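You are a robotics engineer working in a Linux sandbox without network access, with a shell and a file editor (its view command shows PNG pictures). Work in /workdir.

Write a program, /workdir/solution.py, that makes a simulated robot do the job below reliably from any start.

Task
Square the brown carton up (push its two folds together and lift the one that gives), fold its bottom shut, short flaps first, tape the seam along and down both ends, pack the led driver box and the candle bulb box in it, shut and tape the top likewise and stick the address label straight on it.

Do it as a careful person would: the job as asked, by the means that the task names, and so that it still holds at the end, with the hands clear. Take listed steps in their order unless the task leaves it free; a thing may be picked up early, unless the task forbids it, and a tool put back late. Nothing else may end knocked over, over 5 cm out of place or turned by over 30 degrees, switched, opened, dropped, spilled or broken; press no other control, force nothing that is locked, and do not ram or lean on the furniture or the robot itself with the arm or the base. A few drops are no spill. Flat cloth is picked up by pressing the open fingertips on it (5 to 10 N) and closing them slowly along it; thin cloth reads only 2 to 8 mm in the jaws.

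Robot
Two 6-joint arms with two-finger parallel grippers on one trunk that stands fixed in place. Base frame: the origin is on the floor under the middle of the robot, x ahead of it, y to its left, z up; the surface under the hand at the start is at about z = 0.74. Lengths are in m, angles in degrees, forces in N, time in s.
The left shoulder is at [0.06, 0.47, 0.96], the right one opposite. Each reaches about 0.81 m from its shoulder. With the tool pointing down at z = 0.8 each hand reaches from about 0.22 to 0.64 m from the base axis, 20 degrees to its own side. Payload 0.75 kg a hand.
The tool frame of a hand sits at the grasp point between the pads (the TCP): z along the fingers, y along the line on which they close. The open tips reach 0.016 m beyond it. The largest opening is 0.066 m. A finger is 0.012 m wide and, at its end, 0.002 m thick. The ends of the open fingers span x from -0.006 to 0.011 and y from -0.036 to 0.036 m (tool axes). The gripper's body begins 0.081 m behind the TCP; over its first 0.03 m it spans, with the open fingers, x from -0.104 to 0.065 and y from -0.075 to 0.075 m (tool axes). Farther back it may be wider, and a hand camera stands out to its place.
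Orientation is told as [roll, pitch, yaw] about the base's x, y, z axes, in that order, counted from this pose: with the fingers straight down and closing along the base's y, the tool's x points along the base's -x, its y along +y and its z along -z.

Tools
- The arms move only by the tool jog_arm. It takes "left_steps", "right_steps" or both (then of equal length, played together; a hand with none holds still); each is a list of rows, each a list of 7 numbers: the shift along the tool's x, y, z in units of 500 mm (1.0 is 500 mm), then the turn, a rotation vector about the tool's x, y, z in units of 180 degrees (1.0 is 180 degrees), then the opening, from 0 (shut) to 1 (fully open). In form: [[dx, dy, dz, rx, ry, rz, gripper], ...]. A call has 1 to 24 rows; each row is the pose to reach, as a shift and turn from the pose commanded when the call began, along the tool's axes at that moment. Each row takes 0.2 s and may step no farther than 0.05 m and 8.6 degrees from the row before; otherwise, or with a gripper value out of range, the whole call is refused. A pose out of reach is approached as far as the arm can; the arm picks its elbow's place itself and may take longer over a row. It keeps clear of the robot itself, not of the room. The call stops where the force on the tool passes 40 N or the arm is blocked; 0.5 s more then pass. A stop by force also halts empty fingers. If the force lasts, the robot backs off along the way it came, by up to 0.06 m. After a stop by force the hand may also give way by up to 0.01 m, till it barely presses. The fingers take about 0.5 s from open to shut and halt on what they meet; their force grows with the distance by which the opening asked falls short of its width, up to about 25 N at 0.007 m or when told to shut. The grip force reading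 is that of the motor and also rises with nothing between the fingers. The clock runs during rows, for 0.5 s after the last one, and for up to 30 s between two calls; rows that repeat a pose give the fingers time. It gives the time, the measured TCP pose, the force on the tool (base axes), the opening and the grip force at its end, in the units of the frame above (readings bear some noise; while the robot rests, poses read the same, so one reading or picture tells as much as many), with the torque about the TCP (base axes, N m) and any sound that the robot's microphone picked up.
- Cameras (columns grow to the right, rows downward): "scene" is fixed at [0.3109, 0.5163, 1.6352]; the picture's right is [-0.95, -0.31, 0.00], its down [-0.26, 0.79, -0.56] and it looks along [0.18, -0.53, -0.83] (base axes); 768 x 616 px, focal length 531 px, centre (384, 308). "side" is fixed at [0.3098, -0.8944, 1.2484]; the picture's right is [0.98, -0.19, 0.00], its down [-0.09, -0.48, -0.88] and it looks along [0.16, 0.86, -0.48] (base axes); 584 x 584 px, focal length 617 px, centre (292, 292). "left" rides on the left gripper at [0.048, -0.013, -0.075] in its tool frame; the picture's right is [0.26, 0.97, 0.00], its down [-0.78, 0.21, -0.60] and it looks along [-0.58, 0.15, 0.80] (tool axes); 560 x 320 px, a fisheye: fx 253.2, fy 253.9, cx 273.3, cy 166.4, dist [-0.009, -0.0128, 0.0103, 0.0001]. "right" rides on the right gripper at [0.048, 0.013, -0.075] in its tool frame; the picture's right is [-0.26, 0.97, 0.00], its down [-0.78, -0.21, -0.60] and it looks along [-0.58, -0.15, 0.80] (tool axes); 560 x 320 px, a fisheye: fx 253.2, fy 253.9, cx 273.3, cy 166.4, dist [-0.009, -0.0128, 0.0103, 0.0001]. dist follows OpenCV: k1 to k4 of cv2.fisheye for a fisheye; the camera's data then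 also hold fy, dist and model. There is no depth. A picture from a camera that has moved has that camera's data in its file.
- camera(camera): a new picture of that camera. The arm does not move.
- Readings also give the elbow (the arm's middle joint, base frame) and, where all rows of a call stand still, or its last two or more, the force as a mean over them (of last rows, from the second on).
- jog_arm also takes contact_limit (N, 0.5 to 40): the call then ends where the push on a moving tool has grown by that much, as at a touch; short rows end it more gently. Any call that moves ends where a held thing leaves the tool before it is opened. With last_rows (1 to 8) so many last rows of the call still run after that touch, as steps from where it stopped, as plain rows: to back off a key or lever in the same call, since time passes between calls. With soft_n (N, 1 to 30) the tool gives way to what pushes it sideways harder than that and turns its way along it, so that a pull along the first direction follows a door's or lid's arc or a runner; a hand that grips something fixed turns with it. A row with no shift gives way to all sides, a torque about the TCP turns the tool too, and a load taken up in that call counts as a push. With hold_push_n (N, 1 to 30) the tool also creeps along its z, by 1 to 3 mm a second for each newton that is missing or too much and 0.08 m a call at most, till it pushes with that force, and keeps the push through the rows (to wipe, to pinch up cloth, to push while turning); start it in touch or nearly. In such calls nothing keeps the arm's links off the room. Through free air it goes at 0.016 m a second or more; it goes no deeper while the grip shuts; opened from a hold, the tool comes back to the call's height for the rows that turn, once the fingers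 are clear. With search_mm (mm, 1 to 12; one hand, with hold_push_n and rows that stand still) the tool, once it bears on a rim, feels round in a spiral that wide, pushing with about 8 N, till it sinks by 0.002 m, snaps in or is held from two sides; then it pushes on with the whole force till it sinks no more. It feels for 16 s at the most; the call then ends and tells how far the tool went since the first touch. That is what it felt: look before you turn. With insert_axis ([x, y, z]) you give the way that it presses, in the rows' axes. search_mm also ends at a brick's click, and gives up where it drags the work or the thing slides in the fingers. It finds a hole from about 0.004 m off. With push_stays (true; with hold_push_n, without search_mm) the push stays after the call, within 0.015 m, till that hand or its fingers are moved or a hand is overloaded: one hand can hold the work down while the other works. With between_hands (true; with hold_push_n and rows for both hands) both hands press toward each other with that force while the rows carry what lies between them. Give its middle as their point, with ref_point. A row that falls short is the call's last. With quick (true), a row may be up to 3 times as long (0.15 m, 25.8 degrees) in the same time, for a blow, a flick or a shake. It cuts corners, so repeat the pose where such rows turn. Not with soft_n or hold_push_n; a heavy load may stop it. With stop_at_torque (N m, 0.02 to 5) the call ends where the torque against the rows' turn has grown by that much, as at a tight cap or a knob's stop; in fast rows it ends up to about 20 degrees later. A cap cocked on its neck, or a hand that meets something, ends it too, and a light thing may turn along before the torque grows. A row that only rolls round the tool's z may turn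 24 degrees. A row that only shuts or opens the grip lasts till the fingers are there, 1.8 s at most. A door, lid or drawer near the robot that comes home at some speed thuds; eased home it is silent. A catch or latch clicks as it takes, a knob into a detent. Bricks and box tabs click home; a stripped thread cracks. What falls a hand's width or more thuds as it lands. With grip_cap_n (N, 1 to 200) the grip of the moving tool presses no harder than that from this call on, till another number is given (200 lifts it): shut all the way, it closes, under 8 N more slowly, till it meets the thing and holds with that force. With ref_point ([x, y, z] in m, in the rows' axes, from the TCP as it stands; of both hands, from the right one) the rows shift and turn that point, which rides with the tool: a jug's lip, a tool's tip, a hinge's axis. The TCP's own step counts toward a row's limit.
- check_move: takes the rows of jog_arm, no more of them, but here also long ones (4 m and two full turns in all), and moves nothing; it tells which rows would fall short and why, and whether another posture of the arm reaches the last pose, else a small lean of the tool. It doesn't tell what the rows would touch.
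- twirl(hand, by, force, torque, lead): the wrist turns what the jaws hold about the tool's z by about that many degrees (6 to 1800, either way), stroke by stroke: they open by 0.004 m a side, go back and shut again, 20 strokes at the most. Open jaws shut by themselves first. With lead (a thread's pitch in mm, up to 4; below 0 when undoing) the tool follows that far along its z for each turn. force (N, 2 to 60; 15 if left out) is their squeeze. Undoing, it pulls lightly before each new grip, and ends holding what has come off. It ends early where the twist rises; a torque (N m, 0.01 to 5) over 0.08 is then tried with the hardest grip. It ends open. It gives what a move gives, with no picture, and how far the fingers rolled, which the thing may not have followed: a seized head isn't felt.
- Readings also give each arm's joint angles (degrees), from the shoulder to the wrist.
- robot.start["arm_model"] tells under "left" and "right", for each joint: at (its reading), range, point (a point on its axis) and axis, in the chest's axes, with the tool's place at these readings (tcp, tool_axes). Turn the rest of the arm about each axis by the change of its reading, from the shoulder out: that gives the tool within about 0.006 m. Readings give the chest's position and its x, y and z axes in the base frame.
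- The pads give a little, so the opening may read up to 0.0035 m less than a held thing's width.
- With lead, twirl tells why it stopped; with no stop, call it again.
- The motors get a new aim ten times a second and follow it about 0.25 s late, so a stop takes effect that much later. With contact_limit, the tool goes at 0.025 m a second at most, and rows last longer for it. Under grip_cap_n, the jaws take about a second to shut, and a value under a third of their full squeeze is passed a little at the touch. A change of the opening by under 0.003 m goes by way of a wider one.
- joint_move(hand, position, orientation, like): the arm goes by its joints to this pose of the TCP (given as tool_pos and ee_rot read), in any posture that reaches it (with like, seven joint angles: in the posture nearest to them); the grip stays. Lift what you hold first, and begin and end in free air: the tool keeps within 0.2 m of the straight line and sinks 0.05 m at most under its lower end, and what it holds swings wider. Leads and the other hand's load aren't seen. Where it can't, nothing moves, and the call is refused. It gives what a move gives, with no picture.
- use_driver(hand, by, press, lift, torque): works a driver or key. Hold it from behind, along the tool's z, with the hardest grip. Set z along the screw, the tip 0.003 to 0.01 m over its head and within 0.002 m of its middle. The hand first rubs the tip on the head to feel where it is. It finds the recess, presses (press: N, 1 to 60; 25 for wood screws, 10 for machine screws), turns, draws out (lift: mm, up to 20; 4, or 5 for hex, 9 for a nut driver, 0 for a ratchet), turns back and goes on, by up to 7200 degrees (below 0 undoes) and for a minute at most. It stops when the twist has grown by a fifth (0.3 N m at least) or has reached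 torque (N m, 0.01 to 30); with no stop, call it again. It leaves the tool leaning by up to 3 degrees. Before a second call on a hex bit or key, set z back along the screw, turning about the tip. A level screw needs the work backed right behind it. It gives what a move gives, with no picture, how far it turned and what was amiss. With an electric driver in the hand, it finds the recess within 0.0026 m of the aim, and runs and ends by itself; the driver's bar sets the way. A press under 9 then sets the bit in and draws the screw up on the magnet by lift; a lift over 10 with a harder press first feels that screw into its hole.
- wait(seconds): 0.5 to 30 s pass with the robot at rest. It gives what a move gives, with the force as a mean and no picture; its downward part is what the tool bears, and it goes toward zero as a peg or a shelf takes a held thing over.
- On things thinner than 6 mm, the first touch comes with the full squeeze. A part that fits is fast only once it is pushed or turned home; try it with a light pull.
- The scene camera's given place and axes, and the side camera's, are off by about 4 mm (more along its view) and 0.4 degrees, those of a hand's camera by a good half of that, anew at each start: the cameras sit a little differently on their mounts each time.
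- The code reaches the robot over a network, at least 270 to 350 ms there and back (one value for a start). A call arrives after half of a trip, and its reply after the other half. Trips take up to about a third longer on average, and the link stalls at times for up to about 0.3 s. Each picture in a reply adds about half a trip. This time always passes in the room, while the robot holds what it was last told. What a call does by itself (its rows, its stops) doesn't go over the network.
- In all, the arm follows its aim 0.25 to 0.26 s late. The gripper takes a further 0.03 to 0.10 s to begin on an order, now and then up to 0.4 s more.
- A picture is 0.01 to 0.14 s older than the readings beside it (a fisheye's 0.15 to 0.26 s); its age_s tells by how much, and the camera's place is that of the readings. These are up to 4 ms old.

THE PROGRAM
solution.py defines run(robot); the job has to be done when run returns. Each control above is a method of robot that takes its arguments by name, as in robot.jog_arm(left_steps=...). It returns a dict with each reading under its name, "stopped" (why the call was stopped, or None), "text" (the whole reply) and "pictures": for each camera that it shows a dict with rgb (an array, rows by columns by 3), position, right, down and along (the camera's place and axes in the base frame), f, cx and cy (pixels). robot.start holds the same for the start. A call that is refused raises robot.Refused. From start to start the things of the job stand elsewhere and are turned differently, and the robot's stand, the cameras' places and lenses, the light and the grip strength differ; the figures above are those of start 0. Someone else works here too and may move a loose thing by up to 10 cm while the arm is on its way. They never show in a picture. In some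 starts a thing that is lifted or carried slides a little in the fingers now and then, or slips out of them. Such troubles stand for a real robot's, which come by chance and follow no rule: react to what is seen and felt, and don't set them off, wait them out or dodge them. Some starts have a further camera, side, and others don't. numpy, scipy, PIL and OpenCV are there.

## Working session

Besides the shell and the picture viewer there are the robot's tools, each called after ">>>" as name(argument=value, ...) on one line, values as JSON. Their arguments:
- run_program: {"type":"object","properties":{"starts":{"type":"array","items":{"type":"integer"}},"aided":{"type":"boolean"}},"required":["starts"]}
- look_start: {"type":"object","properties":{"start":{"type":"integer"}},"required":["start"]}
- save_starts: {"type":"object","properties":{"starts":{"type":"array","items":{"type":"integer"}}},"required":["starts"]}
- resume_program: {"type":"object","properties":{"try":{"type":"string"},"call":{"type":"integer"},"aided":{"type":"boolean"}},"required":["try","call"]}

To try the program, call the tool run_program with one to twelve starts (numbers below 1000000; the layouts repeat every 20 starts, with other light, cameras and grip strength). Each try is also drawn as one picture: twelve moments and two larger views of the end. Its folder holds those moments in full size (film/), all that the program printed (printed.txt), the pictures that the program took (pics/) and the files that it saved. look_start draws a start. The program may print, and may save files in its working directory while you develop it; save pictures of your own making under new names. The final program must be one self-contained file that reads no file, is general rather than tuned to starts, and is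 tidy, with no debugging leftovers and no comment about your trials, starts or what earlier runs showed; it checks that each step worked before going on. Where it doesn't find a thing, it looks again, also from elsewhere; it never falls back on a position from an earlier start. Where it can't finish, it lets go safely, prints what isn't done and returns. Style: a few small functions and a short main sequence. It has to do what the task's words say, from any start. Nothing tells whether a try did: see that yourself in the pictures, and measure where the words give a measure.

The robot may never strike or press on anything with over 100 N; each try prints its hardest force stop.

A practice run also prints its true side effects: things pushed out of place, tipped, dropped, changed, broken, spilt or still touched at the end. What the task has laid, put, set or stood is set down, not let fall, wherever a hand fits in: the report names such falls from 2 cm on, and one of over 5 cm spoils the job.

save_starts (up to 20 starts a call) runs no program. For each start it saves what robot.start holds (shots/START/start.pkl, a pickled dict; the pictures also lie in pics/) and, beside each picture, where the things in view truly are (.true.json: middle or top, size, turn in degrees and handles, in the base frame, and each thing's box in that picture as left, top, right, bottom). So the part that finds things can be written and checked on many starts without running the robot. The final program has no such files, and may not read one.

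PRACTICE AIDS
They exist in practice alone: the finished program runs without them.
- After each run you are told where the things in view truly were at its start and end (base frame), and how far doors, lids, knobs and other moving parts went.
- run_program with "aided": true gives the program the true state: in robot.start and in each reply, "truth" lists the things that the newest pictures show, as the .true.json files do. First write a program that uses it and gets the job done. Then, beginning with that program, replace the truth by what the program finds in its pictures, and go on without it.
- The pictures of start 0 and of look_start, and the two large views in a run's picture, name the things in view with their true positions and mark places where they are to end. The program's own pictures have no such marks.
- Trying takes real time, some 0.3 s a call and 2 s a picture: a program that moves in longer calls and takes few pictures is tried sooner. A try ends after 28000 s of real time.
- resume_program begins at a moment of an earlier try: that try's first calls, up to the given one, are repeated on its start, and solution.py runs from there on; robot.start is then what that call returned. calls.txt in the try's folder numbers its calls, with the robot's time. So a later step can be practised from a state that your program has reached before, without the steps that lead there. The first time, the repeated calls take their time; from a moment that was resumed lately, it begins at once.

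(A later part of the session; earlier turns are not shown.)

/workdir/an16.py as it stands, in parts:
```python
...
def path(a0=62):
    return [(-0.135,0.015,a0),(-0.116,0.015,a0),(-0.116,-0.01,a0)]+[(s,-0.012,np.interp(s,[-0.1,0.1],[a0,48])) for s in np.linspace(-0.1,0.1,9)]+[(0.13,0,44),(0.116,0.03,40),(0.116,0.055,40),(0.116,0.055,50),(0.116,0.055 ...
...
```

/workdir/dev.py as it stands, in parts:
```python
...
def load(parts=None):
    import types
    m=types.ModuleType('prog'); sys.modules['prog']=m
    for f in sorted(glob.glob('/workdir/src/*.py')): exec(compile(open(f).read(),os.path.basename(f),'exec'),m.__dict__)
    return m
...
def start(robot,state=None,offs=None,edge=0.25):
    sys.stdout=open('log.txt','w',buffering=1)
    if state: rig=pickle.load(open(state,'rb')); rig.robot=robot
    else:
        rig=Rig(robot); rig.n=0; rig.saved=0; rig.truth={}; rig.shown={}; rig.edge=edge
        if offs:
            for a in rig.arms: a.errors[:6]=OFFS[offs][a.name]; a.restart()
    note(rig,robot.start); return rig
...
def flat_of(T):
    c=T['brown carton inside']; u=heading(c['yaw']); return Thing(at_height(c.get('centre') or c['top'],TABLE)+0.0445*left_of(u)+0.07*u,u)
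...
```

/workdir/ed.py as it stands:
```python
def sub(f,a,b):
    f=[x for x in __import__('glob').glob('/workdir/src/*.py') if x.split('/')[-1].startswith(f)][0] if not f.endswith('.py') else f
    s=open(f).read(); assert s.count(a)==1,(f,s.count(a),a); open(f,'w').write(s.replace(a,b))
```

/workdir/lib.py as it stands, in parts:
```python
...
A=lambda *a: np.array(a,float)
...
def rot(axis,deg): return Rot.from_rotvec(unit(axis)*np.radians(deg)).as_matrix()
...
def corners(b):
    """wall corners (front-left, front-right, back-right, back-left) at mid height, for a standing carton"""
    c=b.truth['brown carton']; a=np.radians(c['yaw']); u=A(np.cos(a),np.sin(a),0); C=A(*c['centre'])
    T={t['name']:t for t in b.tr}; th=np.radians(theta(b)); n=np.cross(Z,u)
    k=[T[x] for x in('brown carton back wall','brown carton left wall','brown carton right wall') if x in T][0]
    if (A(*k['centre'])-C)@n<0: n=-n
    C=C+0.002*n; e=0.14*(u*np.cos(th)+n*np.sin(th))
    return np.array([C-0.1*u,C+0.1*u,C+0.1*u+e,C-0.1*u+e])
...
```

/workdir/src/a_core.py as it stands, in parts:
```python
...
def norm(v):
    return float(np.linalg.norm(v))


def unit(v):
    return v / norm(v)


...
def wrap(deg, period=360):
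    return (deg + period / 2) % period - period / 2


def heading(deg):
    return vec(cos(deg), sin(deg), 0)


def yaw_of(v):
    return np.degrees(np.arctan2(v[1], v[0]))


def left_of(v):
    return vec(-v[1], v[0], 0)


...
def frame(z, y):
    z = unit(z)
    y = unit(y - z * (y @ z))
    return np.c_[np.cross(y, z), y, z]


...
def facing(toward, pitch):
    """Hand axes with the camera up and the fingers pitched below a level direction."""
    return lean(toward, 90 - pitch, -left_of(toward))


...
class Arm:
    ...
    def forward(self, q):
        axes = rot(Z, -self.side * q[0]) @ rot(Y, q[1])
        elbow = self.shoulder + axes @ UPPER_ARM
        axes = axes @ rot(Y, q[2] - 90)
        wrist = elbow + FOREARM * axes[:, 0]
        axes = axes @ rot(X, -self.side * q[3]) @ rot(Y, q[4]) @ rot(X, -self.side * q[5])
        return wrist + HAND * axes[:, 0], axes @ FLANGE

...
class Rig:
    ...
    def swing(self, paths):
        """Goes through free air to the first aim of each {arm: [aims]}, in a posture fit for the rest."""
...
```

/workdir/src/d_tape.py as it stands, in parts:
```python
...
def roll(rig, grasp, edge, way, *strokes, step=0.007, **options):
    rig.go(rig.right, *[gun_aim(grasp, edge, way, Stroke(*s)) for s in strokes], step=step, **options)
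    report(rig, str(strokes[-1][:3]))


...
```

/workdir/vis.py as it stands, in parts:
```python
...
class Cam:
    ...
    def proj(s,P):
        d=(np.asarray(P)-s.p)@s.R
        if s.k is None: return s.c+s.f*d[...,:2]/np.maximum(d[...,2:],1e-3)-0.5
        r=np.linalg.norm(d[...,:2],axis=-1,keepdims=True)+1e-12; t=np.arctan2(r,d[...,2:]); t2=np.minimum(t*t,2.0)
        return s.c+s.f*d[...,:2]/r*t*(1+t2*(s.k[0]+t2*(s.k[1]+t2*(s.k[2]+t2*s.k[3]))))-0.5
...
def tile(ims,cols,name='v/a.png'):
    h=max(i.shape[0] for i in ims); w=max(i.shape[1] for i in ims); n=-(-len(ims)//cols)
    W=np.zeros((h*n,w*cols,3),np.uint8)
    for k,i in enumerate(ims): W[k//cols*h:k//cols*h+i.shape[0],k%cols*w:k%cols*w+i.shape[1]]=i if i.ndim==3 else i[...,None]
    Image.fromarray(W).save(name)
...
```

View /workdir/v/a.png

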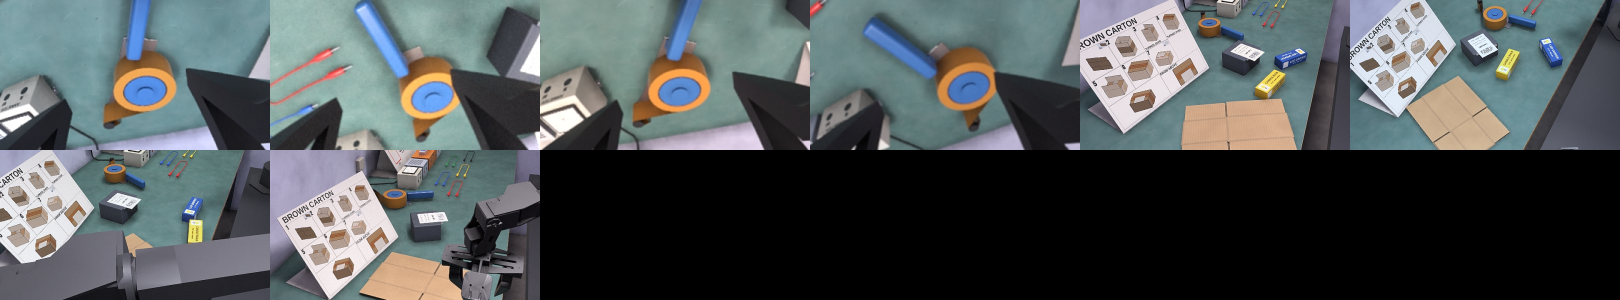

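```bash
cd /workdir; ls runs/078_start3 | tr '\n' ' '; cat runs/078_start3/printed.txt | tail -5; du -sh runs/078_start2/D.pkl; cat runs/078_start18/log.txt runs/077_start7/log.txt runs/077_start4/log.txt| cut -c1-200; python3 - <<'EOF'
import json
for s in range(20):
    p=json.load(open(f'shots/{s}/pics/000_scene.json')); print(s,p['position'],[round(x,2) for x in p['along']],round(p['f']))
EOF
```

```text
calls.txt film film.png log.txt pics printed.txt solution.py state_1.pkl state_11.pkl state_12.pkl state_13.pkl state_14.pkl state_16.pkl state_17.pkl state_19.pkl state_2.pkl state_20.pkl state_21.pkl state_22.pkl state_23.pkl state_25.pkl state_26.pkl state_28.pkl state_29.pkl state_3.pkl state_30.pkl state_31.pkl state_33.pkl state_34.pkl state_36.pkl state_37.pkl state_38.pkl state_39.pkl state_4.pkl state_40.pkl state_41.pkl state_5.pkl state_6.pkl state_8.pkl state_9.pkl 11M	runs/078_start2/D.pkl
  anchor 2 left
  anchor 3 right
  anchor 2 left
  anchor 3 right
  anchor 2 left
  anchor 3 right
0 [0.3109, 0.5163, 1.6352] [0.18, -0.53, -0.83] 531
1 [-0.1594, -0.7331, 1.8043] [0.43, 0.52, -0.74] 846
2 [0.2516, 0.5901, 1.4002] [0.26, -0.73, -0.63] 646
3 [0.3195, 0.5254, 1.502] [0.16, -0.7, -0.7] 681
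4 [0.0278, 0.7406, 1.8759] [0.28, -0.54, -0.79] 846
5 [-0.1636, -0.7672, 2.225] [0.39, 0.43, -0.82] 846
6 [0.2839, -0.1479, 1.7602] [0.13, 0.16, -0.98] 610
7 [0.1436, 0.6887, 1.4207] [0.28, -0.73, -0.63] 670
8 [0.3263, -0.1937, 1.8621] [0.15, 0.08, -0.99] 767
9 [0.3794, 0.7101, 1.4345] [0.11, -0.74, -0.67] 612
10 [0.1571, 0.6271, 1.3987] [0.25, -0.76, -0.6] 662
11 [0.3483, 0.4816, 1.5827] [0.1, -0.6, -0.79] 682
12 [0.0386, 0.803, 1.4034] [0.44, -0.68, -0.58] 663
13 [0.1106, 0.7197, 1.8909] [0.21, -0.54, -0.82] 846
14 [0.0428, -0.1864, 1.6114] [0.42, 0.32, -0.85] 671
15 [-0.2458, 0.8132, 1.6717] [0.48, -0.61, -0.63] 846
16 [0.3094, 0.6908, 1.4365] [0.12, -0.73, -0.67] 642
17 [0.2797, 0.4846, 1.7528] [0.18, -0.5, -0.85] 492
18 [0.2712, 1.1329, 1.5203] [0.2, -0.82, -0.53] 846
19 [0.26, 0.694, 1.445] [0.3, -0.69, -0.66] 648
```

```bash
cd /workdir; ls runs/078_start3/pics | head -8 | tr '\n' ' '; cat > data.py <<'EOF'
import glob,pickle,re,os,json
import numpy as np
from PIL import Image
import dev
def sets():
    return {int(re.search(r'start(\d+)',f).group(1)):f for f in sorted(glob.glob('/workdir/runs/07[78]_*'))}
def raw(f):
    p=json.load(open(f[:-4]+'.json')); p['rgb']=np.array(Image.open(f).convert('RGB')); return p
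def get(s):
    d=sets()[s]; D=[]
    for f in sorted(glob.glob(d+'/pics/*.png')):
        n,cam=os.path.basename(f)[:-4].split('_'); n=int(n)
        if n==0: continue
        rig=pickle.load(open(f'{d}/state_{n}.pkl','rb'))
        D.append(dict(cam=cam,pic=raw(f),rig=rig,truth=rig.truth))
    names=[n for n in D[12]['truth'] if n.endswith(' box')]
    for x,t in zip(D,['scene']+['flat']*12+names+['label','gun','scene2']): x['tag']=t
    return D
EOF
python3 - <<'EOF'
from vis import *
from data import *
S=sorted(sets()); print(S)
ims=[];sc=[]
for s in S:
    D=get(s)
    if len(D)!=18: print(s,len(D))
    ims.append(cv2.resize(D[16]['pic']['rgb'][:200,100:460],(270,150),interpolation=cv2.INTER_AREA))
    sc.append(cv2.resize(D[0]['pic']['rgb'],(270,216),interpolation=cv2.INTER_AREA))
tile([np.vstack(x) for x in zip(ims,sc)],6)
EOF
```

```text
000_left.json 000_left.png 000_right.json 000_right.png 000_scene.json 000_scene.png 000_side.json 000_side.png [0, 1, 2, 3, 4, 5, 6, 7, 8, 9, 11, 12, 13, 14, 15, 16, 17, 18]Traceback (most recent call last):
  File "<stdin>", line 6, in <module>
  File "/workdir/data.py", line 14, in get
    rig=pickle.load(open(f'{d}/state_{n}.pkl','rb'))
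                    ~~~~^^^^^^^^^^^^^^^^^^^^^^^^^^^
FileNotFoundError: [Errno 2] No such file or directory: '/workdir/runs/077_start0/state_7.pkl'
```

View /workdir/v/a.png

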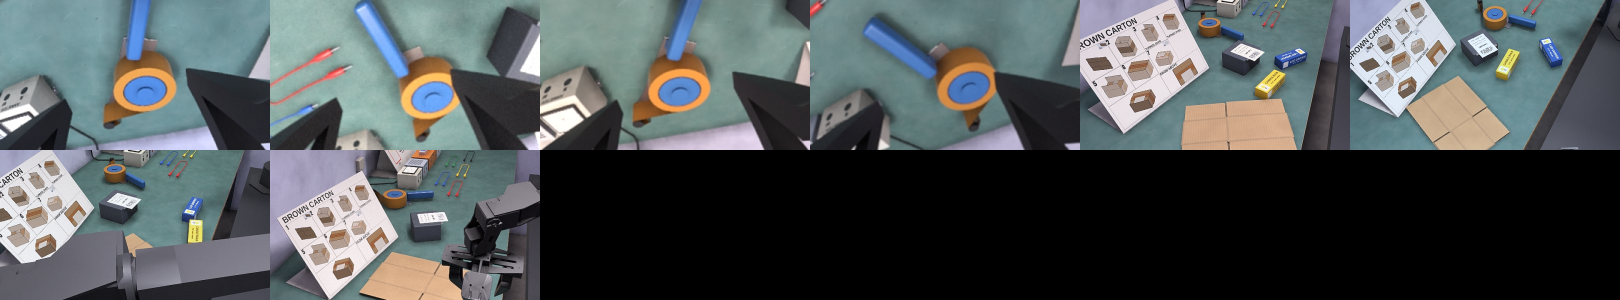

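```bash
cd /workdir; ls runs/077_start0/pics/*.png | xargs -n1 basename | tr '\n' ' '; head -12 runs/077_start0/calls.txt | cut -c1-100; cat runs/077_start0/log.txt
```

```text
000_left.png 000_right.png 000_scene.png 000_side.png 005_scene.png 007_left.png 013_left.png 017_left.png 020_left.png 024_left.png 028_left.png 032_right.png 037_right.png 041_right.png 043_right.png 048_right.png 052_right.png 055_right.png 1 5.4 s jog_arm
2 6.5 s joint_move
3 7.6 s joint_move
4 8.0 s camera
5 10.6 s jog_arm
6 11.0 s camera
7 16.9 s jog_arm
8 22.6 s jog_arm
9 25.9 s jog_arm
10 26.3 s camera
11 32.1 s jog_arm
12 36.2 s jog_arm
  anchor 2 left
  anchor 3 right
Traceback (most recent call last):
  File "solution.py", line 5, in run
    exec(open('/workdir/exp.py').read(),globals()); main(robot)
                                                    ~~~~^^^^^^^
  File "<string>", line 14, in main
RuntimeError: dictionary changed size during iteration
```

```bash
cd /workdir; cat > data.py <<'EOF'
import glob,pickle,re,os,json
import numpy as np
from PIL import Image
import dev
def sets():
    return {int(re.search(r'start(\d+)',f).group(1)):f for f in sorted(glob.glob('/workdir/runs/07[78]_*'))}
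def raw(f):
    p=json.load(open(f[:-4]+'.json')); p['rgb']=np.array(Image.open(f).convert('RGB')); return p
def get(s):
    d=sets()[s]; D=[]
    ns=[int(l.split()[0]) for l in open(d+'/calls.txt') if 'camera' in l]
    for n,f in zip(ns,[f for f in sorted(glob.glob(d+'/pics/*.png')) if '/000_' not in f]):
        rig=pickle.load(open(f'{d}/state_{n}.pkl','rb'))
        D.append(dict(cam=f[:-4].split('_')[-1],pic=raw(f),rig=rig,truth=rig.truth))
    names=[n for n in D[12]['truth'] if n.endswith(' box')]
    for x,t in zip(D,['scene']+['flat']*12+names+['label','gun','scene2']): x['tag']=t
    return D
EOF
python3 - <<'EOF'
from vis import *
from data import *
S=sorted(sets())
ims=[];sc=[]
for s in S:
    D=get(s); print(s,len(D),end='; ')
    ims.append(cv2.resize(D[13]['pic']['rgb'][:200,100:460],(270,150),interpolation=cv2.INTER_AREA))
    sc.append(cv2.resize(D[0]['pic']['rgb'],(270,216),interpolation=cv2.INTER_AREA))
tile([np.vstack(x) for x in zip(ims,sc)],6)
EOF
```

```text
0 14; 1 15; 2 18; 3 15; 4 18; 5 14; 6 14; 7 18; 8 14; 9 14; 11 15; 12 14; 13 14; 14 15; 15 15; 16 15; 17 14; 18 18; 
```

View /workdir/v/a.png

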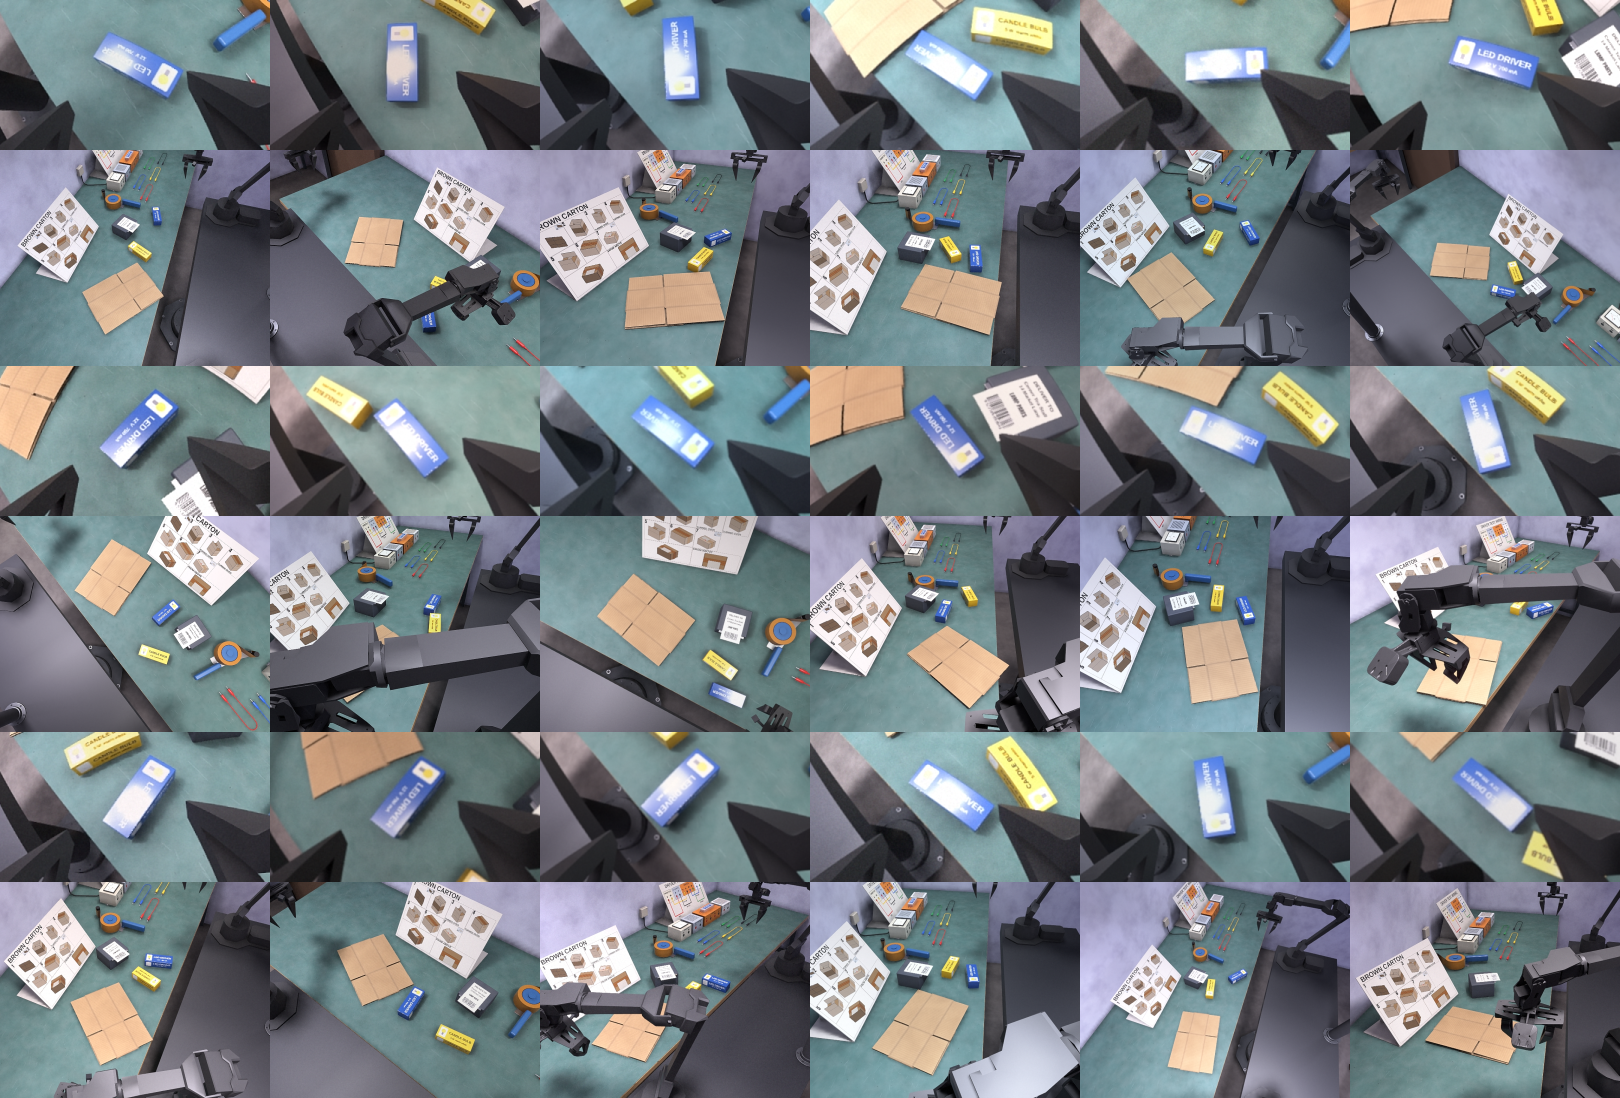

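```bash
cd /workdir; python3 - <<'EOF'
from vis import *
from data import *
from dev import flat_of
for s in sorted(sets()):
    D=get(s); out=f'{s:2d}'
    for cam in('left','right'):
        T=[];C=[]
        for d in D:
            if d['cam']!=cam or d['tag']!='flat': continue
            hsv=cv2.cvtColor(cv2.blur(d['pic']['rgb'],(3,3)).astype(np.float32)/255,cv2.COLOR_RGB2HSV); H,S,V=np.moveaxis(hsv,2,0)
            t=(H>120)&(H<205)&(S>.12)&(V>.2); T.append(hsv[t])
            c=Cam(d['pic']); f=flat_of(d['truth']); m=np.zeros(H.shape,np.uint8)
            P=[f.centre+a*.11*f.u+b*.07*np.cross(Z,f.u) for a,b in((1,1),(1,-1),(-1,-1),(-1,1))]
            cv2.fillPoly(m,[c.proj(np.array(P)).astype(int)],1); C.append(hsv[(m>0)&(S>.1)&(H<70)&(V>.3)])
        T=np.vstack(T);C=np.vstack(C); p=lambda A:' '.join('%d-%d'%tuple(np.percentile(A[:,i],[1,99])*[1,100,100][i]) for i in range(3))
        k=[d['pic'] for d in D if d['cam']==cam][0]
        out+=f" | teal {p(T)} card {p(C)} f{k['f']:.0f} {k['cx']:.0f},{k['cy']:.0f}"
    print(out)
EOF
```

```text
 0 | teal 183-200 14-25 32-94 card 23-59 10-37 62-100 f253 273,166 | teal 177-194 13-25 30-81 card 28-40 21-32 77-100 f253 273,166
 1 | teal 184-201 17-30 30-91 card 24-44 14-33 54-100 f253 273,166 | teal 171-190 12-20 33-76 card 23-33 27-40 74-100 f253 273,166
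 2 | teal 176-198 14-25 26-75 card 23-31 28-39 47-99 f253 273,166 | teal 187-200 15-31 30-81 card 26-34 22-30 71-100 f253 273,166
 3 | teal 177-201 15-29 27-91 card 26-52 14-33 63-100 f253 273,166 | teal 182-201 15-30 33-94 card 28-58 14-30 81-100 f253 273,166
 4 | teal 161-193 13-22 27-76 card 26-41 24-40 64-100 f253 273,166 | teal 164-187 13-22 32-76 card 27-39 27-38 68-100 f253 273,166
 5 | teal 173-197 14-24 26-76 card 25-39 22-39 57-95 f253 273,166 | teal 173-193 13-22 36-91 card 26-61 10-37 69-100 f253 273,166
 6 | teal 161-193 12-20 29-89 card 25-59 12-41 60-100 f253 273,166 | teal 172-193 13-22 39-86 card 27-59 15-34 82-100 f253 273,166
 7 | teal 173-200 14-25 30-90 card 25-59 14-37 64-100 f253 273,166 | teal 162-184 12-18 34-74 card 24-34 30-41 81-100 f253 273,166
 8 | teal 175-200 15-26 30-87 card 24-37 23-37 59-100 f253 273,166 | teal 185-203 12-35 27-97 card 32-43 19-25 71-97 f253 273,166
 9 | teal 182-200 14-24 33-93 card 23-59 11-37 59-100 f253 273,166 | teal 171-189 12-19 34-74 card 25-34 26-38 67-100 f253 273,166
11 | teal 182-201 15-30 30-89 card 25-48 16-33 60-100 f253 273,166 | teal 181-200 14-26 29-77 card 25-32 26-34 72-99 f253 273,166
12 | teal 179-201 14-27 30-95 card 26-59 10-34 63-100 f253 273,166 | teal 183-197 14-25 41-86 card 29-59 10-27 72-100 f253 273,166
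13 | teal 175-198 14-26 27-79 card 26-39 21-37 50-98 f253 273,166 | teal 179-196 13-24 34-82 card 25-39 22-34 71-100 f253 273,166
14 | teal 183-201 17-30 25-71 card 24-34 24-35 50-90 f253 273,166 | teal 170-192 12-20 30-66 card 24-28 35-39 74-97 f253 273,166
15 | teal 179-201 15-31 25-75 card 27-34 26-33 50-98 f253 273,166 | teal 176-193 13-23 29-68 card 25-28 32-37 65-98 f253 273,166
16 | teal 186-202 16-29 27-87 card 24-35 24-35 56-100 f253 273,166 | teal 178-197 15-27 27-81 card 26-35 27-34 77-100 f253 273,166
17 | teal 177-199 14-26 28-85 card 26-52 10-36 60-99 f253 273,166 | teal 178-197 14-27 36-89 card 30-59 10-29 71-100 f253 273,166
18 | teal 177-198 15-26 25-77 card 26-35 26-38 52-94 f253 273,166 | teal 176-197 13-23 25-72 card 25-33 29-38 67-100 f253 273,166
```

```bash
cd /workdir; python3 - <<'EOF'
from vis import *
from data import *
D=get(7); E=pickle.load(open('runs/077_start7/D.pkl','rb'))
for i in (0,1,7):
    a=D[i]['pic']['rgb']; b=np.asarray(E[i]['pic']['rgb']); print(a.shape,b.dtype,np.abs(a.astype(int)-b).max(),a[280,280],a[60,280],cv2.cvtColor(a[280:281,280:281].astype(np.float32)/255,cv2.COLOR_RGB2HSV))
print(cv2.__version__)
ims=[]
for s in (8,7,14,12):
    D=get(s); ims+=[D[1]['pic']['rgb'],D[7]['pic']['rgb']]
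tile([cv2.resize(i,(420,240),interpolation=cv2.INTER_AREA) for i in ims],4)
for i in ims: print(np.median(i[240:300,250:310].reshape(-1,3),0))
EOF
```

```text
(616, 768, 3) uint8 0 [40 43 49] [214 212 211] [[[220.0001   0.1837   0.1922]]]
(320, 560, 3) uint8 0 [151 181 189] [255 235 191] [[[192.6316   0.2011   0.7412]]]
(320, 560, 3) uint8 0 [124 144 140] [245 194 151] [[[167.9999   0.1389   0.5647]]]
4.12.0
[132. 158. 165.]
[117. 158. 168.]
[159. 192. 200.]
[129. 149. 146.]
[ 78.  97. 104.]
[130. 153. 154.]
[117. 146. 152.]
[160. 193. 200.]
```

View /workdir/v/a.png

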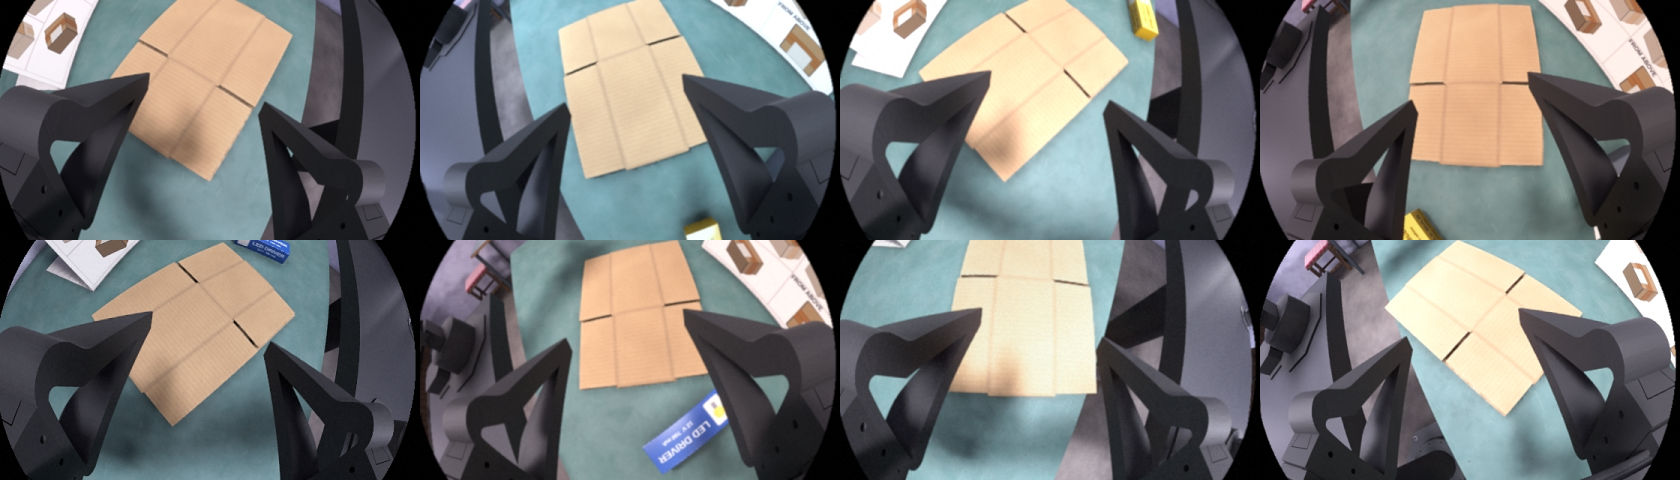

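```bash
cd /workdir; mv src/b_stub.py old_b_stub.py; python3 - <<'EOF'
from ed import sub
sub('a','from scipy.ndimage import gaussian_filter1d, map_coordinates\nfrom scipy.optimize import least_squares\n','from scipy.ndimage import gaussian_filter, gaussian_filter1d, map_coordinates, maximum_filter\n')
sub('a',"        self.scene_error = np.zeros(6)\n","")
EOF
cat > src/b1_vision.py <<'EOF'


# ---------------------------------------------------------------- pictures

TABLE_COLOUR = vec(130, 158, 164)
COLOURS = {
    "table": lambda h, s, v: (h > 160) & (h < 204) & (s > 0.09) & (s < 0.45) & (v > 0.15),
    "card": lambda h, s, v: (h > 10) & (h < 62) & (s > 0.1) & (v > 0.12) & ((h < 42) | (s < 0.33)),
    "lit card": lambda h, s, v: (h > 10) & (h < 62) & (s > 0.08) & (v > 0.45) & ((h < 42) | (s < 0.33)),
    "orange": lambda h, s, v: (h > 12) & (h < 45) & (s > 0.5) & (v > 0.15),
    "yellow": lambda h, s, v: (h > 42) & (h < 75) & (s > 0.3) & (v > 0.25),
    "blue": lambda h, s, v: (h > 204) & (h < 238) & (s > 0.36) & (v > 0.22),
    "white": lambda h, s, v: (s < 0.13) & (v > 0.72),
    "grey": lambda h, s, v: (h > 204) & (h < 320) & (s < 0.36) & (v < 0.6),
}
# What the open fingers hide in the left hand's picture, as angles off its axis in radians.
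FINGERS = np.array([[(-0.25, -0.31), (-1.2, -0.33), (-1.2, 0.7), (-0.55, 0.7)],
                    [(0.29, -0.17), (1.2, 0.15), (1.2, 0.7), (0.39, 0.7)]])
# Spreads points evenly round a face with four corners.
AROUND = np.array([np.interp(np.arange(0, 4, 0.1), range(5), np.r_[row, row[0]]) for row in np.eye(4)]).T


class Picture:
    """A picture from a hand's camera, with its colour cast taken out."""

    def __init__(self, arm, data):
        self.arm, self.joints = arm, arm.joints
        self.focal, self.middle, self.dist = vec(data["f"], data["fy"]), vec(data["cx"], data["cy"]), data["dist"]
        tip, axes = arm.forward(arm.joints)
        self.mount = axes.T @ (data["position"] - tip), axes.T @ np.c_[data["right"], data["down"], data["along"]]
        rgb = cv2.GaussianBlur(np.float32(data["rgb"]), (0, 0), 0.8)
        r, g, b = np.moveaxis(rgb, 2, 0)
        table = rgb[(r < 0.93 * g) & (b > 0.9 * g) & (b < 1.16 * g) & (g > 70)]
        gain = TABLE_COLOUR / np.median(table, 0) if len(table) > 2000 else np.ones(3)
        self.rgb = np.float32(np.minimum(rgb * gain / gain.min(), 255))
        self.hsv = np.moveaxis(cv2.cvtColor(self.rgb / 255, cv2.COLOR_RGB2HSV), 2, 0)
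        self.free = np.ones(r.shape, np.float32)
        cv2.fillPoly(self.free, np.int32(self.middle + self.focal * FINGERS * (arm.side, 1)), 0)
        self.maps = {}

    def project(self, points):
        errors = self.arm.errors
        tip, axes = self.arm.forward(self.joints + errors[:6])
        seen = (points - tip - axes @ (self.mount[0] + errors[6:9] / 1000)) @ (axes @ rot(errors[9:]) @ self.mount[1])
        off = np.linalg.norm(seen[..., :2], axis=-1, keepdims=True) + 1e-9
        angle = np.arctan2(off, seen[..., 2:])
        stretch = np.polyval([*self.dist[::-1], 1], np.minimum(angle ** 2, 2))
        return self.middle - 0.5 + self.focal * seen[..., :2] / off * angle * stretch

    def evidence(self, colour):
        """A map that is 1 on the colour, -1 on the bare table, and in between where it may be hidden."""
        if colour not in self.maps:
            own, table, grey = (COLOURS[name](*self.hsv) for name in (colour, "table", "grey"))
            self.maps[colour] = np.float32(np.select([own, table, grey], [1, -1, -0.4]) * self.free)
        return self.maps[colour]

    def cover(self, faces, rim=0):
        """A map that is 1 where the faces would show and -1 in a rim round them."""
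        mask = np.zeros_like(self.free)
        outlines = np.int32(4 * self.project(AROUND[::2] @ faces))
        if rim:
            cv2.polylines(mask, outlines, True, -1, 2 * rim, shift=2)
        for outline in outlines:
            cv2.fillPoly(mask, [outline], 1, shift=2)
        return mask

    def outline(self, colour, faces, reach):
        """Looks for the faces' outline: which of their points lie on it, and its place and normal there."""
        pixels = self.project(AROUND @ faces)
        step = (np.roll(pixels, -1, 1) - pixels).reshape(-1, 2)
        length = np.linalg.norm(step, axis=1)
        pixels, normal = pixels.reshape(-1, 2), step[:, ::-1] * (1, -1) / (length[:, None] + 1e-9)
        mask = self.cover(faces)
        outward = np.round(sample(mask, pixels - 2.5 * normal) - sample(mask, pixels + 2.5 * normal))
        stride = np.ceil(4 / (length + 0.1))
        nth = np.arange(len(pixels)) % 10
        index = np.flatnonzero((outward != 0) & (nth > 0) & (nth % stride == stride // 2))
        normal = normal[index] * outward[index, None]
        offsets = np.arange(-reach - 3, reach + 3.1, 0.5)
        lines = pixels[index, None] + offsets[:, None] * normal[:, None]
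        change = np.linalg.norm([gaussian_filter1d(sample(self.rgb[..., c], lines), 1.2, order=1) for c in range(3)],
                                axis=0)[:, 6:-6]
        evidence, free = sample(self.evidence(colour), lines), sample(self.free, lines) > 0.99
        fall = np.maximum(evidence[:, :-12] - evidence[:, 12:], 0) * free[:, :-12] * free[:, 12:]
        best = np.argmax(change * fall * (1 - 0.5 * (offsets[6:-6] / reach) ** 2), axis=1)
        peak = change ** 2 * (np.abs(np.arange(change.shape[1]) - best[:, None]) <= 3)
        place = peak @ offsets[6:-6] / (peak.sum(1) + 1e-9)
        visible = free[:, len(offsets) // 2]
        place[(change * fall)[np.arange(len(index)), best] < 2.5] = np.nan
        return index[visible], (pixels[index] + place[:, None] * normal)[visible], normal[visible]


def sample(image, pixels):
    return map_coordinates(image, [pixels[..., 1], pixels[..., 0]], order=1)


# ---------------------------------------------------------------- fitting shapes to pictures

# parts gives {colour: faces}; it takes the angles, which are expected within spread of these values.
Shape = namedtuple("Shape", "name parts angles spread", defaults=((), ()))


def placed(shape, pose):
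    """The shape's parts at a pose: x and y in mm, the yaw, and the shape's own angles."""
    shift, turn = vec(*pose[:2] / 1000, TABLE), rot(Z, pose[2])
    return {colour: shift + faces @ turn.T for colour, faces in shape.parts(*pose[3:]).items()}


def match(pictures, shape, pose):
    """How well the shape covers its colours, with the table round it."""
    return sum(np.vdot(picture.cover(faces, 4), picture.evidence(colour))
               for colour, faces in placed(shape, pose).items() for picture in pictures)


def climb(pictures, shape, pose):
    best = match(pictures, shape, pose)
    steps = np.diag([2, 2, 1, *np.divide(shape.spread, 12)])
    for size in (12, 12, 12, 6, 6, 3, 3, 1.5):
        for step in (*steps, *-steps):
            score = match(pictures, shape, pose + size * step)
            if score > best:
                best, pose = score, pose + size * step
    return best, pose


def search(pictures, shape):
    """A rough pose of the shape, wherever it is on the table."""
    colour, faces = next(iter(shape.parts(*shape.angles).items()))
    grid = np.moveaxis(np.mgrid[0.15:0.9:0.01, -0.7:0.6:0.01, :1], 0, 3)[:, :, 0] + (TABLE + faces[..., 2].mean()) * Z
    votes = sum(sample(picture.evidence(colour), picture.project(grid)) for picture in pictures)
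    votes = gaussian_filter(votes, 60 * faces[..., :2].reshape(-1, 2).std(0).mean())
    peaks = votes == maximum_filter(votes, 7)
    starts = [max((vec(*1000 * spot[:2], yaw, *shape.angles) for yaw in range(half, half + 180, 15)),
                  key=lambda pose: match(pictures, shape, pose))
              for spot in grid[peaks][np.argsort(-votes[peaks])[:3]] for half in (0, 180)]
    return max((climb(pictures, shape, pose) for pose in starts), key=lambda found: found[0])[1]


def refine(pictures, shape, pose, arms=(), reaches=(10, 6, 4, 3)):
    """Fits the pose, and the errors of those arms, to outlines; also gives the share of them that fits."""
    def misses(values):
        for arm, errors in zip(arms, values[len(pose):].reshape(-1, 12)):
            arm.errors = errors
        parts = placed(shape, values[:len(pose)])
        return np.concatenate([np.sum((picture.project((AROUND @ parts[colour]).reshape(-1, 3)[index]) - found)
                                      * normal, axis=1) for picture, colour, index, found, normal in outlines])

    values = np.concatenate([pose, *[arm.errors for arm in arms]])
    expected = np.concatenate([pose[:3], shape.angles, np.zeros(12 * len(arms))])
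    stiffness = np.array([30, 30, 15, *shape.spread, *ERROR_SPREAD * len(arms)], float) ** -2
    for reach in reaches:
        outlines = [(picture, colour, *picture.outline(colour, faces, reach))
                    for colour, faces in placed(shape, values[:len(pose)]).items() for picture in pictures]
        miss = misses(values)
        seen = ~np.isnan(miss)
        slopes = np.array([(misses(values + 0.01 * e) - miss)[seen] / 0.01 for e in np.eye(len(values))]).T
        step = np.zeros(len(values))
        for _ in range(8):
            weights = 0.1 / (1 + ((miss[seen] + slopes @ step) / (0.3 * reach)) ** 2)
            step = np.linalg.solve(slopes.T * weights @ slopes + np.diag(stiffness),
                                   stiffness * (expected - values) - slopes.T * weights @ miss[seen])
        values = values + step
    miss = misses(values)
    return values[:len(pose)], np.sum(np.abs(miss) < 2) / max(len(miss), 25)
EOF
cat > src/b2_things.py <<'EOF'


# ---------------------------------------------------------------- the things of the job

Thing = namedtuple("Thing", "centre u")
Tube = namedtuple("Tube", "centre u angle")
Carton = namedtuple("Carton", "centre u skew shorts longs")
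INVERTED, UPRIGHT = TABLE + 0.1715, TABLE + 0.1035
ERROR_SPREAD = [1, 0.7, 1, 2.5, 2, 2.5] + [2] * 3 + [0.25] * 3


def panel(a, b, across):
    return [a, b, b + across, a + across]


def prism(outline, low, high):
    """The sides and the top of an upright block or cylinder."""
    n = len(outline)
    ring = [vec(*corner, high) for corner in outline] * 2
    return np.array([panel(ring[i], ring[i + 1], (low - high) * Z) for i in range(n)]
                    + [ring[i:i + 2] + ring[i + n // 2:i + n // 2 + 2] for i in range(n // 2 if n > 4 else 1)])


def block(x, y, length, width, low, high):
    return prism(vec(x, y) + np.array([(1, 1), (-1, 1), (-1, -1), (1, -1)]) * (length / 2, width / 2), low, high)


def disc(x, y, radius, low, high):
    return prism([vec(x, y) + radius * heading(deg)[:2] for deg in range(0, 360, 30)], low, high)


def flat_parts():
    faces = [panel(vec(-0.171, -0.05, 0.007), vec(-0.029, -0.05, 0.012), 0.1 * Y),
             panel(vec(-0.029, -0.05, 0.0125), vec(0.171, -0.05, 0.0125), 0.1 * Y)]
    for s in (1, -1):
        faces += [panel(vec(-0.167, s * 0.048, 0.007), vec(-0.032, s * 0.048, 0.012), s * 0.0705 * Y),
                  panel(vec(-0.026, s * 0.048, 0.0125), vec(0.168, s * 0.048, 0.0125), s * 0.0732 * Y)]
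    return {"lit card": np.array(faces)}


def tube_parts(angle):
    up = 0.143 * vec(cos(angle), 0, sin(angle))
    ring = [corner + vec(0, -0.1205, 0.002) for corner in panel(-0.102 * X, 0.102 * X, up)] * 2
    return {"card": np.array([panel(ring[i], ring[i + 1], 0.241 * Y) for i in range(4)])}


def carton_parts(height, skew, *flaps):
    """The walls, and the near and far short flaps and the right and left long ones, folded in so far."""
    across, top = heading(90 + skew), (height - TABLE) * Z
    faces = []
    for angle, (out, along) in zip(flaps, ((-X, across), (X, across), (-across, X), (across, X))):
        reach, half, lower = (0.1037, 0.0725, 0.0037) if along is across else (0.0737, 0.1025, 0)
        a, b = top + reach * out - half * along, top + reach * out + half * along
        flap = 0.072 * (Z * cos(angle) - out * sin(angle))
        faces += [panel(a, b, -top), panel(a + 0.005 * along - lower * Z, b - 0.005 * along - lower * Z, flap)]
    return {"card": np.array(faces)}


def fixed(name, **parts):
    return Shape(name, lambda: parts)


FLAT = Shape("flat carton", flat_parts)
BOXES = [fixed("led driver box", blue=block(0, 0, 0.135, 0.05, 0, 0.04)),
         fixed("candle bulb box", yellow=block(0, 0, 0.135, 0.05, 0, 0.04))]
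GUN = fixed("tape gun", orange=disc(0.038, 0.009, 0.053, 0.005, 0.053),
            blue=np.r_[block(-0.092, -0.018, 0.123, 0.022, 0.012, 0.046), disc(0.038, 0.009, 0.036, 0.055, 0.056)])
LABEL = fixed("address label", white=block(0, 0, 0.076, 0.114, 0.075, 0.075)[4:], grey=block(0, 0.026, 0.12, 0.118, 0, 0.075))


def viewpoint(arm, target, yaw, pitch, distance, roll=0):
    """The aim at which the hand's camera looks at the target, the wrist that far off or as near as it gets."""
    wanted = target - distance * (heading(yaw) * cos(pitch) - Z * sin(pitch)) - arm.shoulder
    wrist = arm.shoulder + unit(wanted) * np.clip(norm(wanted), 0.27, 0.56)
    sight = unit(target - wrist)
    axes = rot(sight, roll) @ frame(sight, -left_of(sight)) @ rot(Y, 8)
    return Aim(wrist + HAND * axes[:, 2], axes, 1)


def rest(rig, *arms):
    """Takes hands out of the way."""
    rig.swing({arm: [Aim(vec(0.3, 0.45 * arm.side, 1.02), facing(-arm.side * Y, 80), 1)] for arm in arms})
EOF
cat > pv.py <<'EOF'
"""perception test helpers"""
from data import *
from dev import *
from vis import tile
import time
def pictures(D,arms):
    out=[]
    for d in D:
        if d['cam']=='scene': continue
        a=arms[d['cam']]; a.joints=getattr(d['rig'],d['cam']).joints; p=Picture(a,d['pic']); p.d=d; out.append(p)
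    return out
def draw(p,shape,pose,reach=3,scale=1):
    im=cv2.resize(np.uint8(p.rgb*(0.6+0.4*p.free[...,None])),None,fx=scale,fy=scale,interpolation=cv2.INTER_CUBIC)
    for c,f in placed(shape,pose).items():
        idx,found,n=p.outline(c,f,reach); px=p.project((AROUND@f).reshape(-1,3)[idx])
        for a,b in zip(px,found):
            ok=not np.isnan(b[0]) and norm(a-b)<2
            cv2.circle(im,tuple(np.int32(((a+.5)*scale-.5)*8)),10,(0,255,0) if ok else (255,0,0),-1,cv2.LINE_AA,3)
    return im
def pose_of(t,*extra): return vec(*t.centre[:2]*1000,yaw_of(t.u),*extra)
EOF
cat > t1.py <<'EOF'
from pv import *
CAL={}
for s in (map(int,sys.argv[1:]) if sys.argv[1:] else sorted(sets())):
    D=get(s); arms={a.name:a for a in D[0]['rig'].arms}
    Ps=[p for p in pictures(D,arms) if p.d['tag']=='flat']; t=time.time()
    true=pose_of(flat_of(D[12]['truth']))
    pose=search([Ps[0],Ps[6]],FLAT); t1=time.time()-t; e0=pose-true
    if abs(wrap(e0[2]))>90: pose[2]+=180
    pose,q=refine(Ps,FLAT,pose,list(arms.values()),(24,20,16,12,8,6,4,3,3))
    e=pose-true; e[2]=wrap(e[2]); e0[2]=wrap(e0[2],180)
    print(s,e0.round(),e.round(1),'q%.2f'%q,'t %.1f %.1f'%(t1,time.time()-t),*[a.errors[:6].round(1) for a in arms.values()])
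    CAL[s]={n:a.errors for n,a in arms.items()}
if not sys.argv[1:]: pickle.dump(CAL,open('CAL.pkl','wb'))
tile([draw(p,FLAT,pose) for p in Ps[::3]],2)
EOF
python3 t1.py 8 7
```

```text
8 [-12.  -4.   2.] [7.1 2.9 0.6] q0.76 t 0.2 0.9 [ 0.9 -0.   0.2 -3.7 -2.  -3.6] [-0.   0.1 -0.1  0.7 -2.8  0.2]
7 [-4. -6. -1.] [-3.9  6.2  0.3] q0.76 t 0.2 1.0 [-0.3  0.3 -0.2 -1.4  2.3 -2.3] [ 0.2 -0.2 -0.   1.3 -0.7 -3.6]
```

View /workdir/v/a.png

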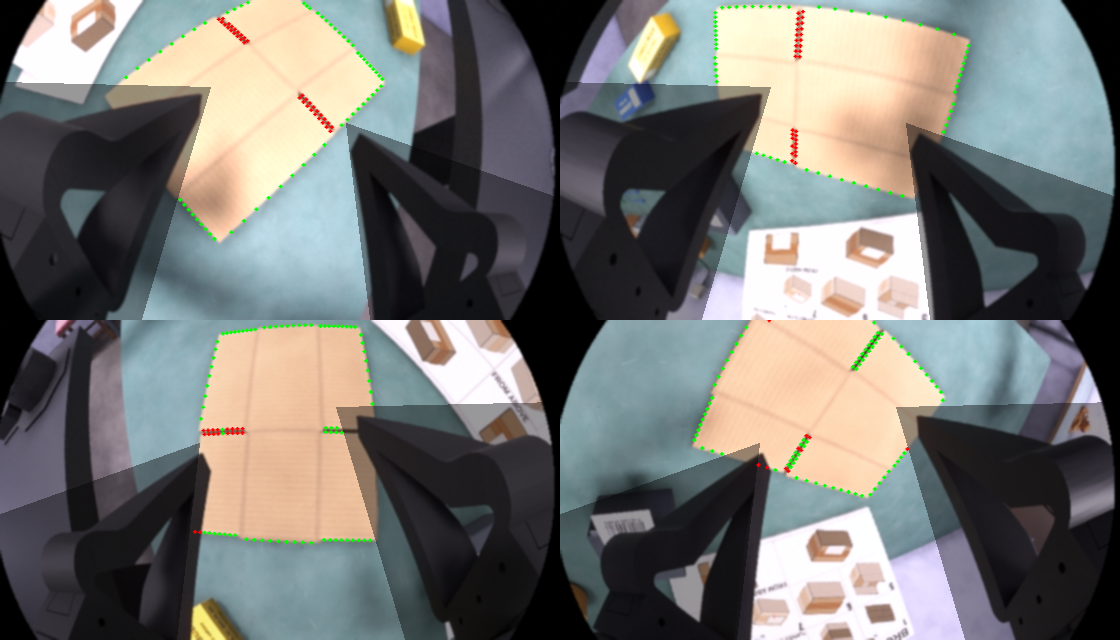

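```bash
cd /workdir; python3 - <<'EOF'
from ed import sub
f='src/b1_vision.py'
sub(f,'''# What the open fingers hide in the left hand's picture, as angles off its axis in radians.
FINGERS = np.array([[(-0.25, -0.31), (-1.2, -0.33), (-1.2, 0.7), (-0.55, 0.7)],
                    [(0.29, -0.17), (1.2, 0.15), (1.2, 0.7), (0.39, 0.7)]])''','''# What the open fingers hide in the left hand's picture, in pixels; the right hand's is its mirror image.
FINGERS = np.array([[(209, 88), (0, 92), (0, 320), (132, 320)], [(347, 126), (560, 212), (560, 320), (372, 320)]])''')
sub(f,'''        cv2.fillPoly(self.free, np.int32(self.middle + self.focal * FINGERS * (arm.side, 1)), 0)''','''        cv2.fillPoly(self.free, np.int32((FINGERS - (280, 0)) * (arm.side, 1) + (280, 0)), 0)''')
f='src/b2_things.py'
sub(f,'vec(-0.032, s * 0.048, 0.012)','vec(-0.029, s * 0.048, 0.012)')
sub(f,'vec(-0.026, s * 0.048, 0.0125)','vec(-0.029, s * 0.048, 0.0125)')
EOF
python3 t1.py
```

```text
0 [ 5. -9. -4.] [-0.1  0.7 -0.3] q0.95 t 0.2 0.9 [ 0.5  0.2 -0.2 -1.8  0.2  6. ] [ 0.5  0.1 -0.1 -1.2 -0.2 -3.6]
1 [-6. -3. -2.] [-3.2  2.4  0.6] q0.96 t 0.2 0.9 [-0.6  0.  -0.1  0.1  1.6  1.5] [ 0.6  0.   0.4 -0.8 -1.  -3.7]
2 [-13.   2.   4.] [-2.1 -0.4  0.1] q0.93 t 0.2 0.9 [ 0.1  0.3 -0.2  0.2 -0.1 -2.7] [ 1.1  0.2 -0.1 -2.4 -0.1  1. ]
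3 [-5.  4.  1.] [ 0.8 -4.3  0.2] q0.93 t 0.2 0.9 [ 0.7  0.  -0.3  0.2 -1.2 -0.2] [ 0.1  0.5 -0.1 -1.  -0.2  3.2]
4 [19. -5.  5.] [ 3.9 -3.1 -1.1] q0.87 t 0.2 0.9 [ 2.6  0.3 -0.5 -5.9 -1.6 -0.3] [-1.6 -0.1 -0.2  2.3  2.3  3.8]
5 [-1.  7.  4.] [-6.4 -3.7 -0.6] q0.96 t 0.2 0.9 [ 1.  -0.1 -0.1 -1.4  1.3 -5.2] [ 0.3  0.3 -0.4 -1.9  3.2  0.4]
6 [ 0. -2.  2.] [-0.7 -1.   0. ] q0.89 t 0.2 0.8 [ 0.6  0.1 -0.1 -1.3 -0.  -0.9] [-0.1 -0.1  0.1 -0.3  1.2  2.3]
7 [-4. -4. -1.] [-3.1  7.1  0.4] q0.97 t 0.2 0.9 [-0.4  0.3 -0.2 -1.4  2.3 -2.4] [ 0.2 -0.  -0.2  1.3 -0.7 -3.7]
8 [-12.  -1.   4.] [7.2 2.9 0.8] q0.96 t 0.2 0.9 [ 0.9  0.   0.2 -3.7 -2.  -3.5] [-0.   0.1 -0.1  0.7 -2.8  0. ]
9 [-4. -7.  0.] [-0.   0.8 -0.1] q0.95 t 0.2 0.9 [ 1.8  0.1 -0.2 -4.7  0.3  2.4] [ 0.5  0.4 -0.3 -0.  -1.6  1.1]
11 [ 0. -5.  1.] [-0.  -0.1 -0.2] q0.97 t 0.2 0.9 [ 1.5  0.1 -0.1 -3.3 -0.9  2.1] [-1.   0.1 -0.2  2.1  0.9  1. ]
12 [-1. -6.  1.] [-4.5  2.9  0.3] q0.97 t 0.2 0.9 [ 0.9  0.2 -0.2 -3.7  1.5 -1.7] [ 1.2  0.  -0.2 -1.9 -1.3  2.7]
13 [-11.  13.  -1.] [-0.6 -1.1 -0.7] q0.94 t 0.2 0.9 [-0.7 -0.1 -0.1  3.  -0.2 -1.2] [-0.7 -0.1  0.   1.3  1.  -1. ]
14 [-16.   5.   2.] [-5.9  3.9  1.1] q0.98 t 0.2 0.9 [-1.1 -0.   0.2  1.7  1.5 -2.7] [ 0.2 -0.2  0.2  0.8 -0.3  2.1]
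15 [-2.  9.  2.] [ 2.  -4.7 -0.5] q0.97 t 0.2 0.9 [-0.2 -0.1 -0.3  2.4 -0.4 -2.3] [ 0.   0.   0.1 -2.1  1.7  3.1]
16 [-3. -0. -4.] [-0.3  0.6  0.6] q0.97 t 0.2 0.9 [-0.2  0.3 -0.1  1.8 -0.2  3.5] [-0.3 -0.  -0.3  0.7  1.5  0.3]
17 [-5. -0.  3.] [ 4.3  4.  -0.3] q0.97 t 0.2 0.9 [-0.5  0.5 -0.7  0.1  0.6  1.5] [ 0.2 -0.2  0.6 -0.3 -2.9  2.3]
18 [ 9. -6.  7.] [ 0.7  0.1 -0.1] q0.91 t 0.2 0.8 [-0.9 -0.3  0.2  2.5 -0.  -2. ] [-1.6 -0.3  0.   4.3  0.7  4. ]
```

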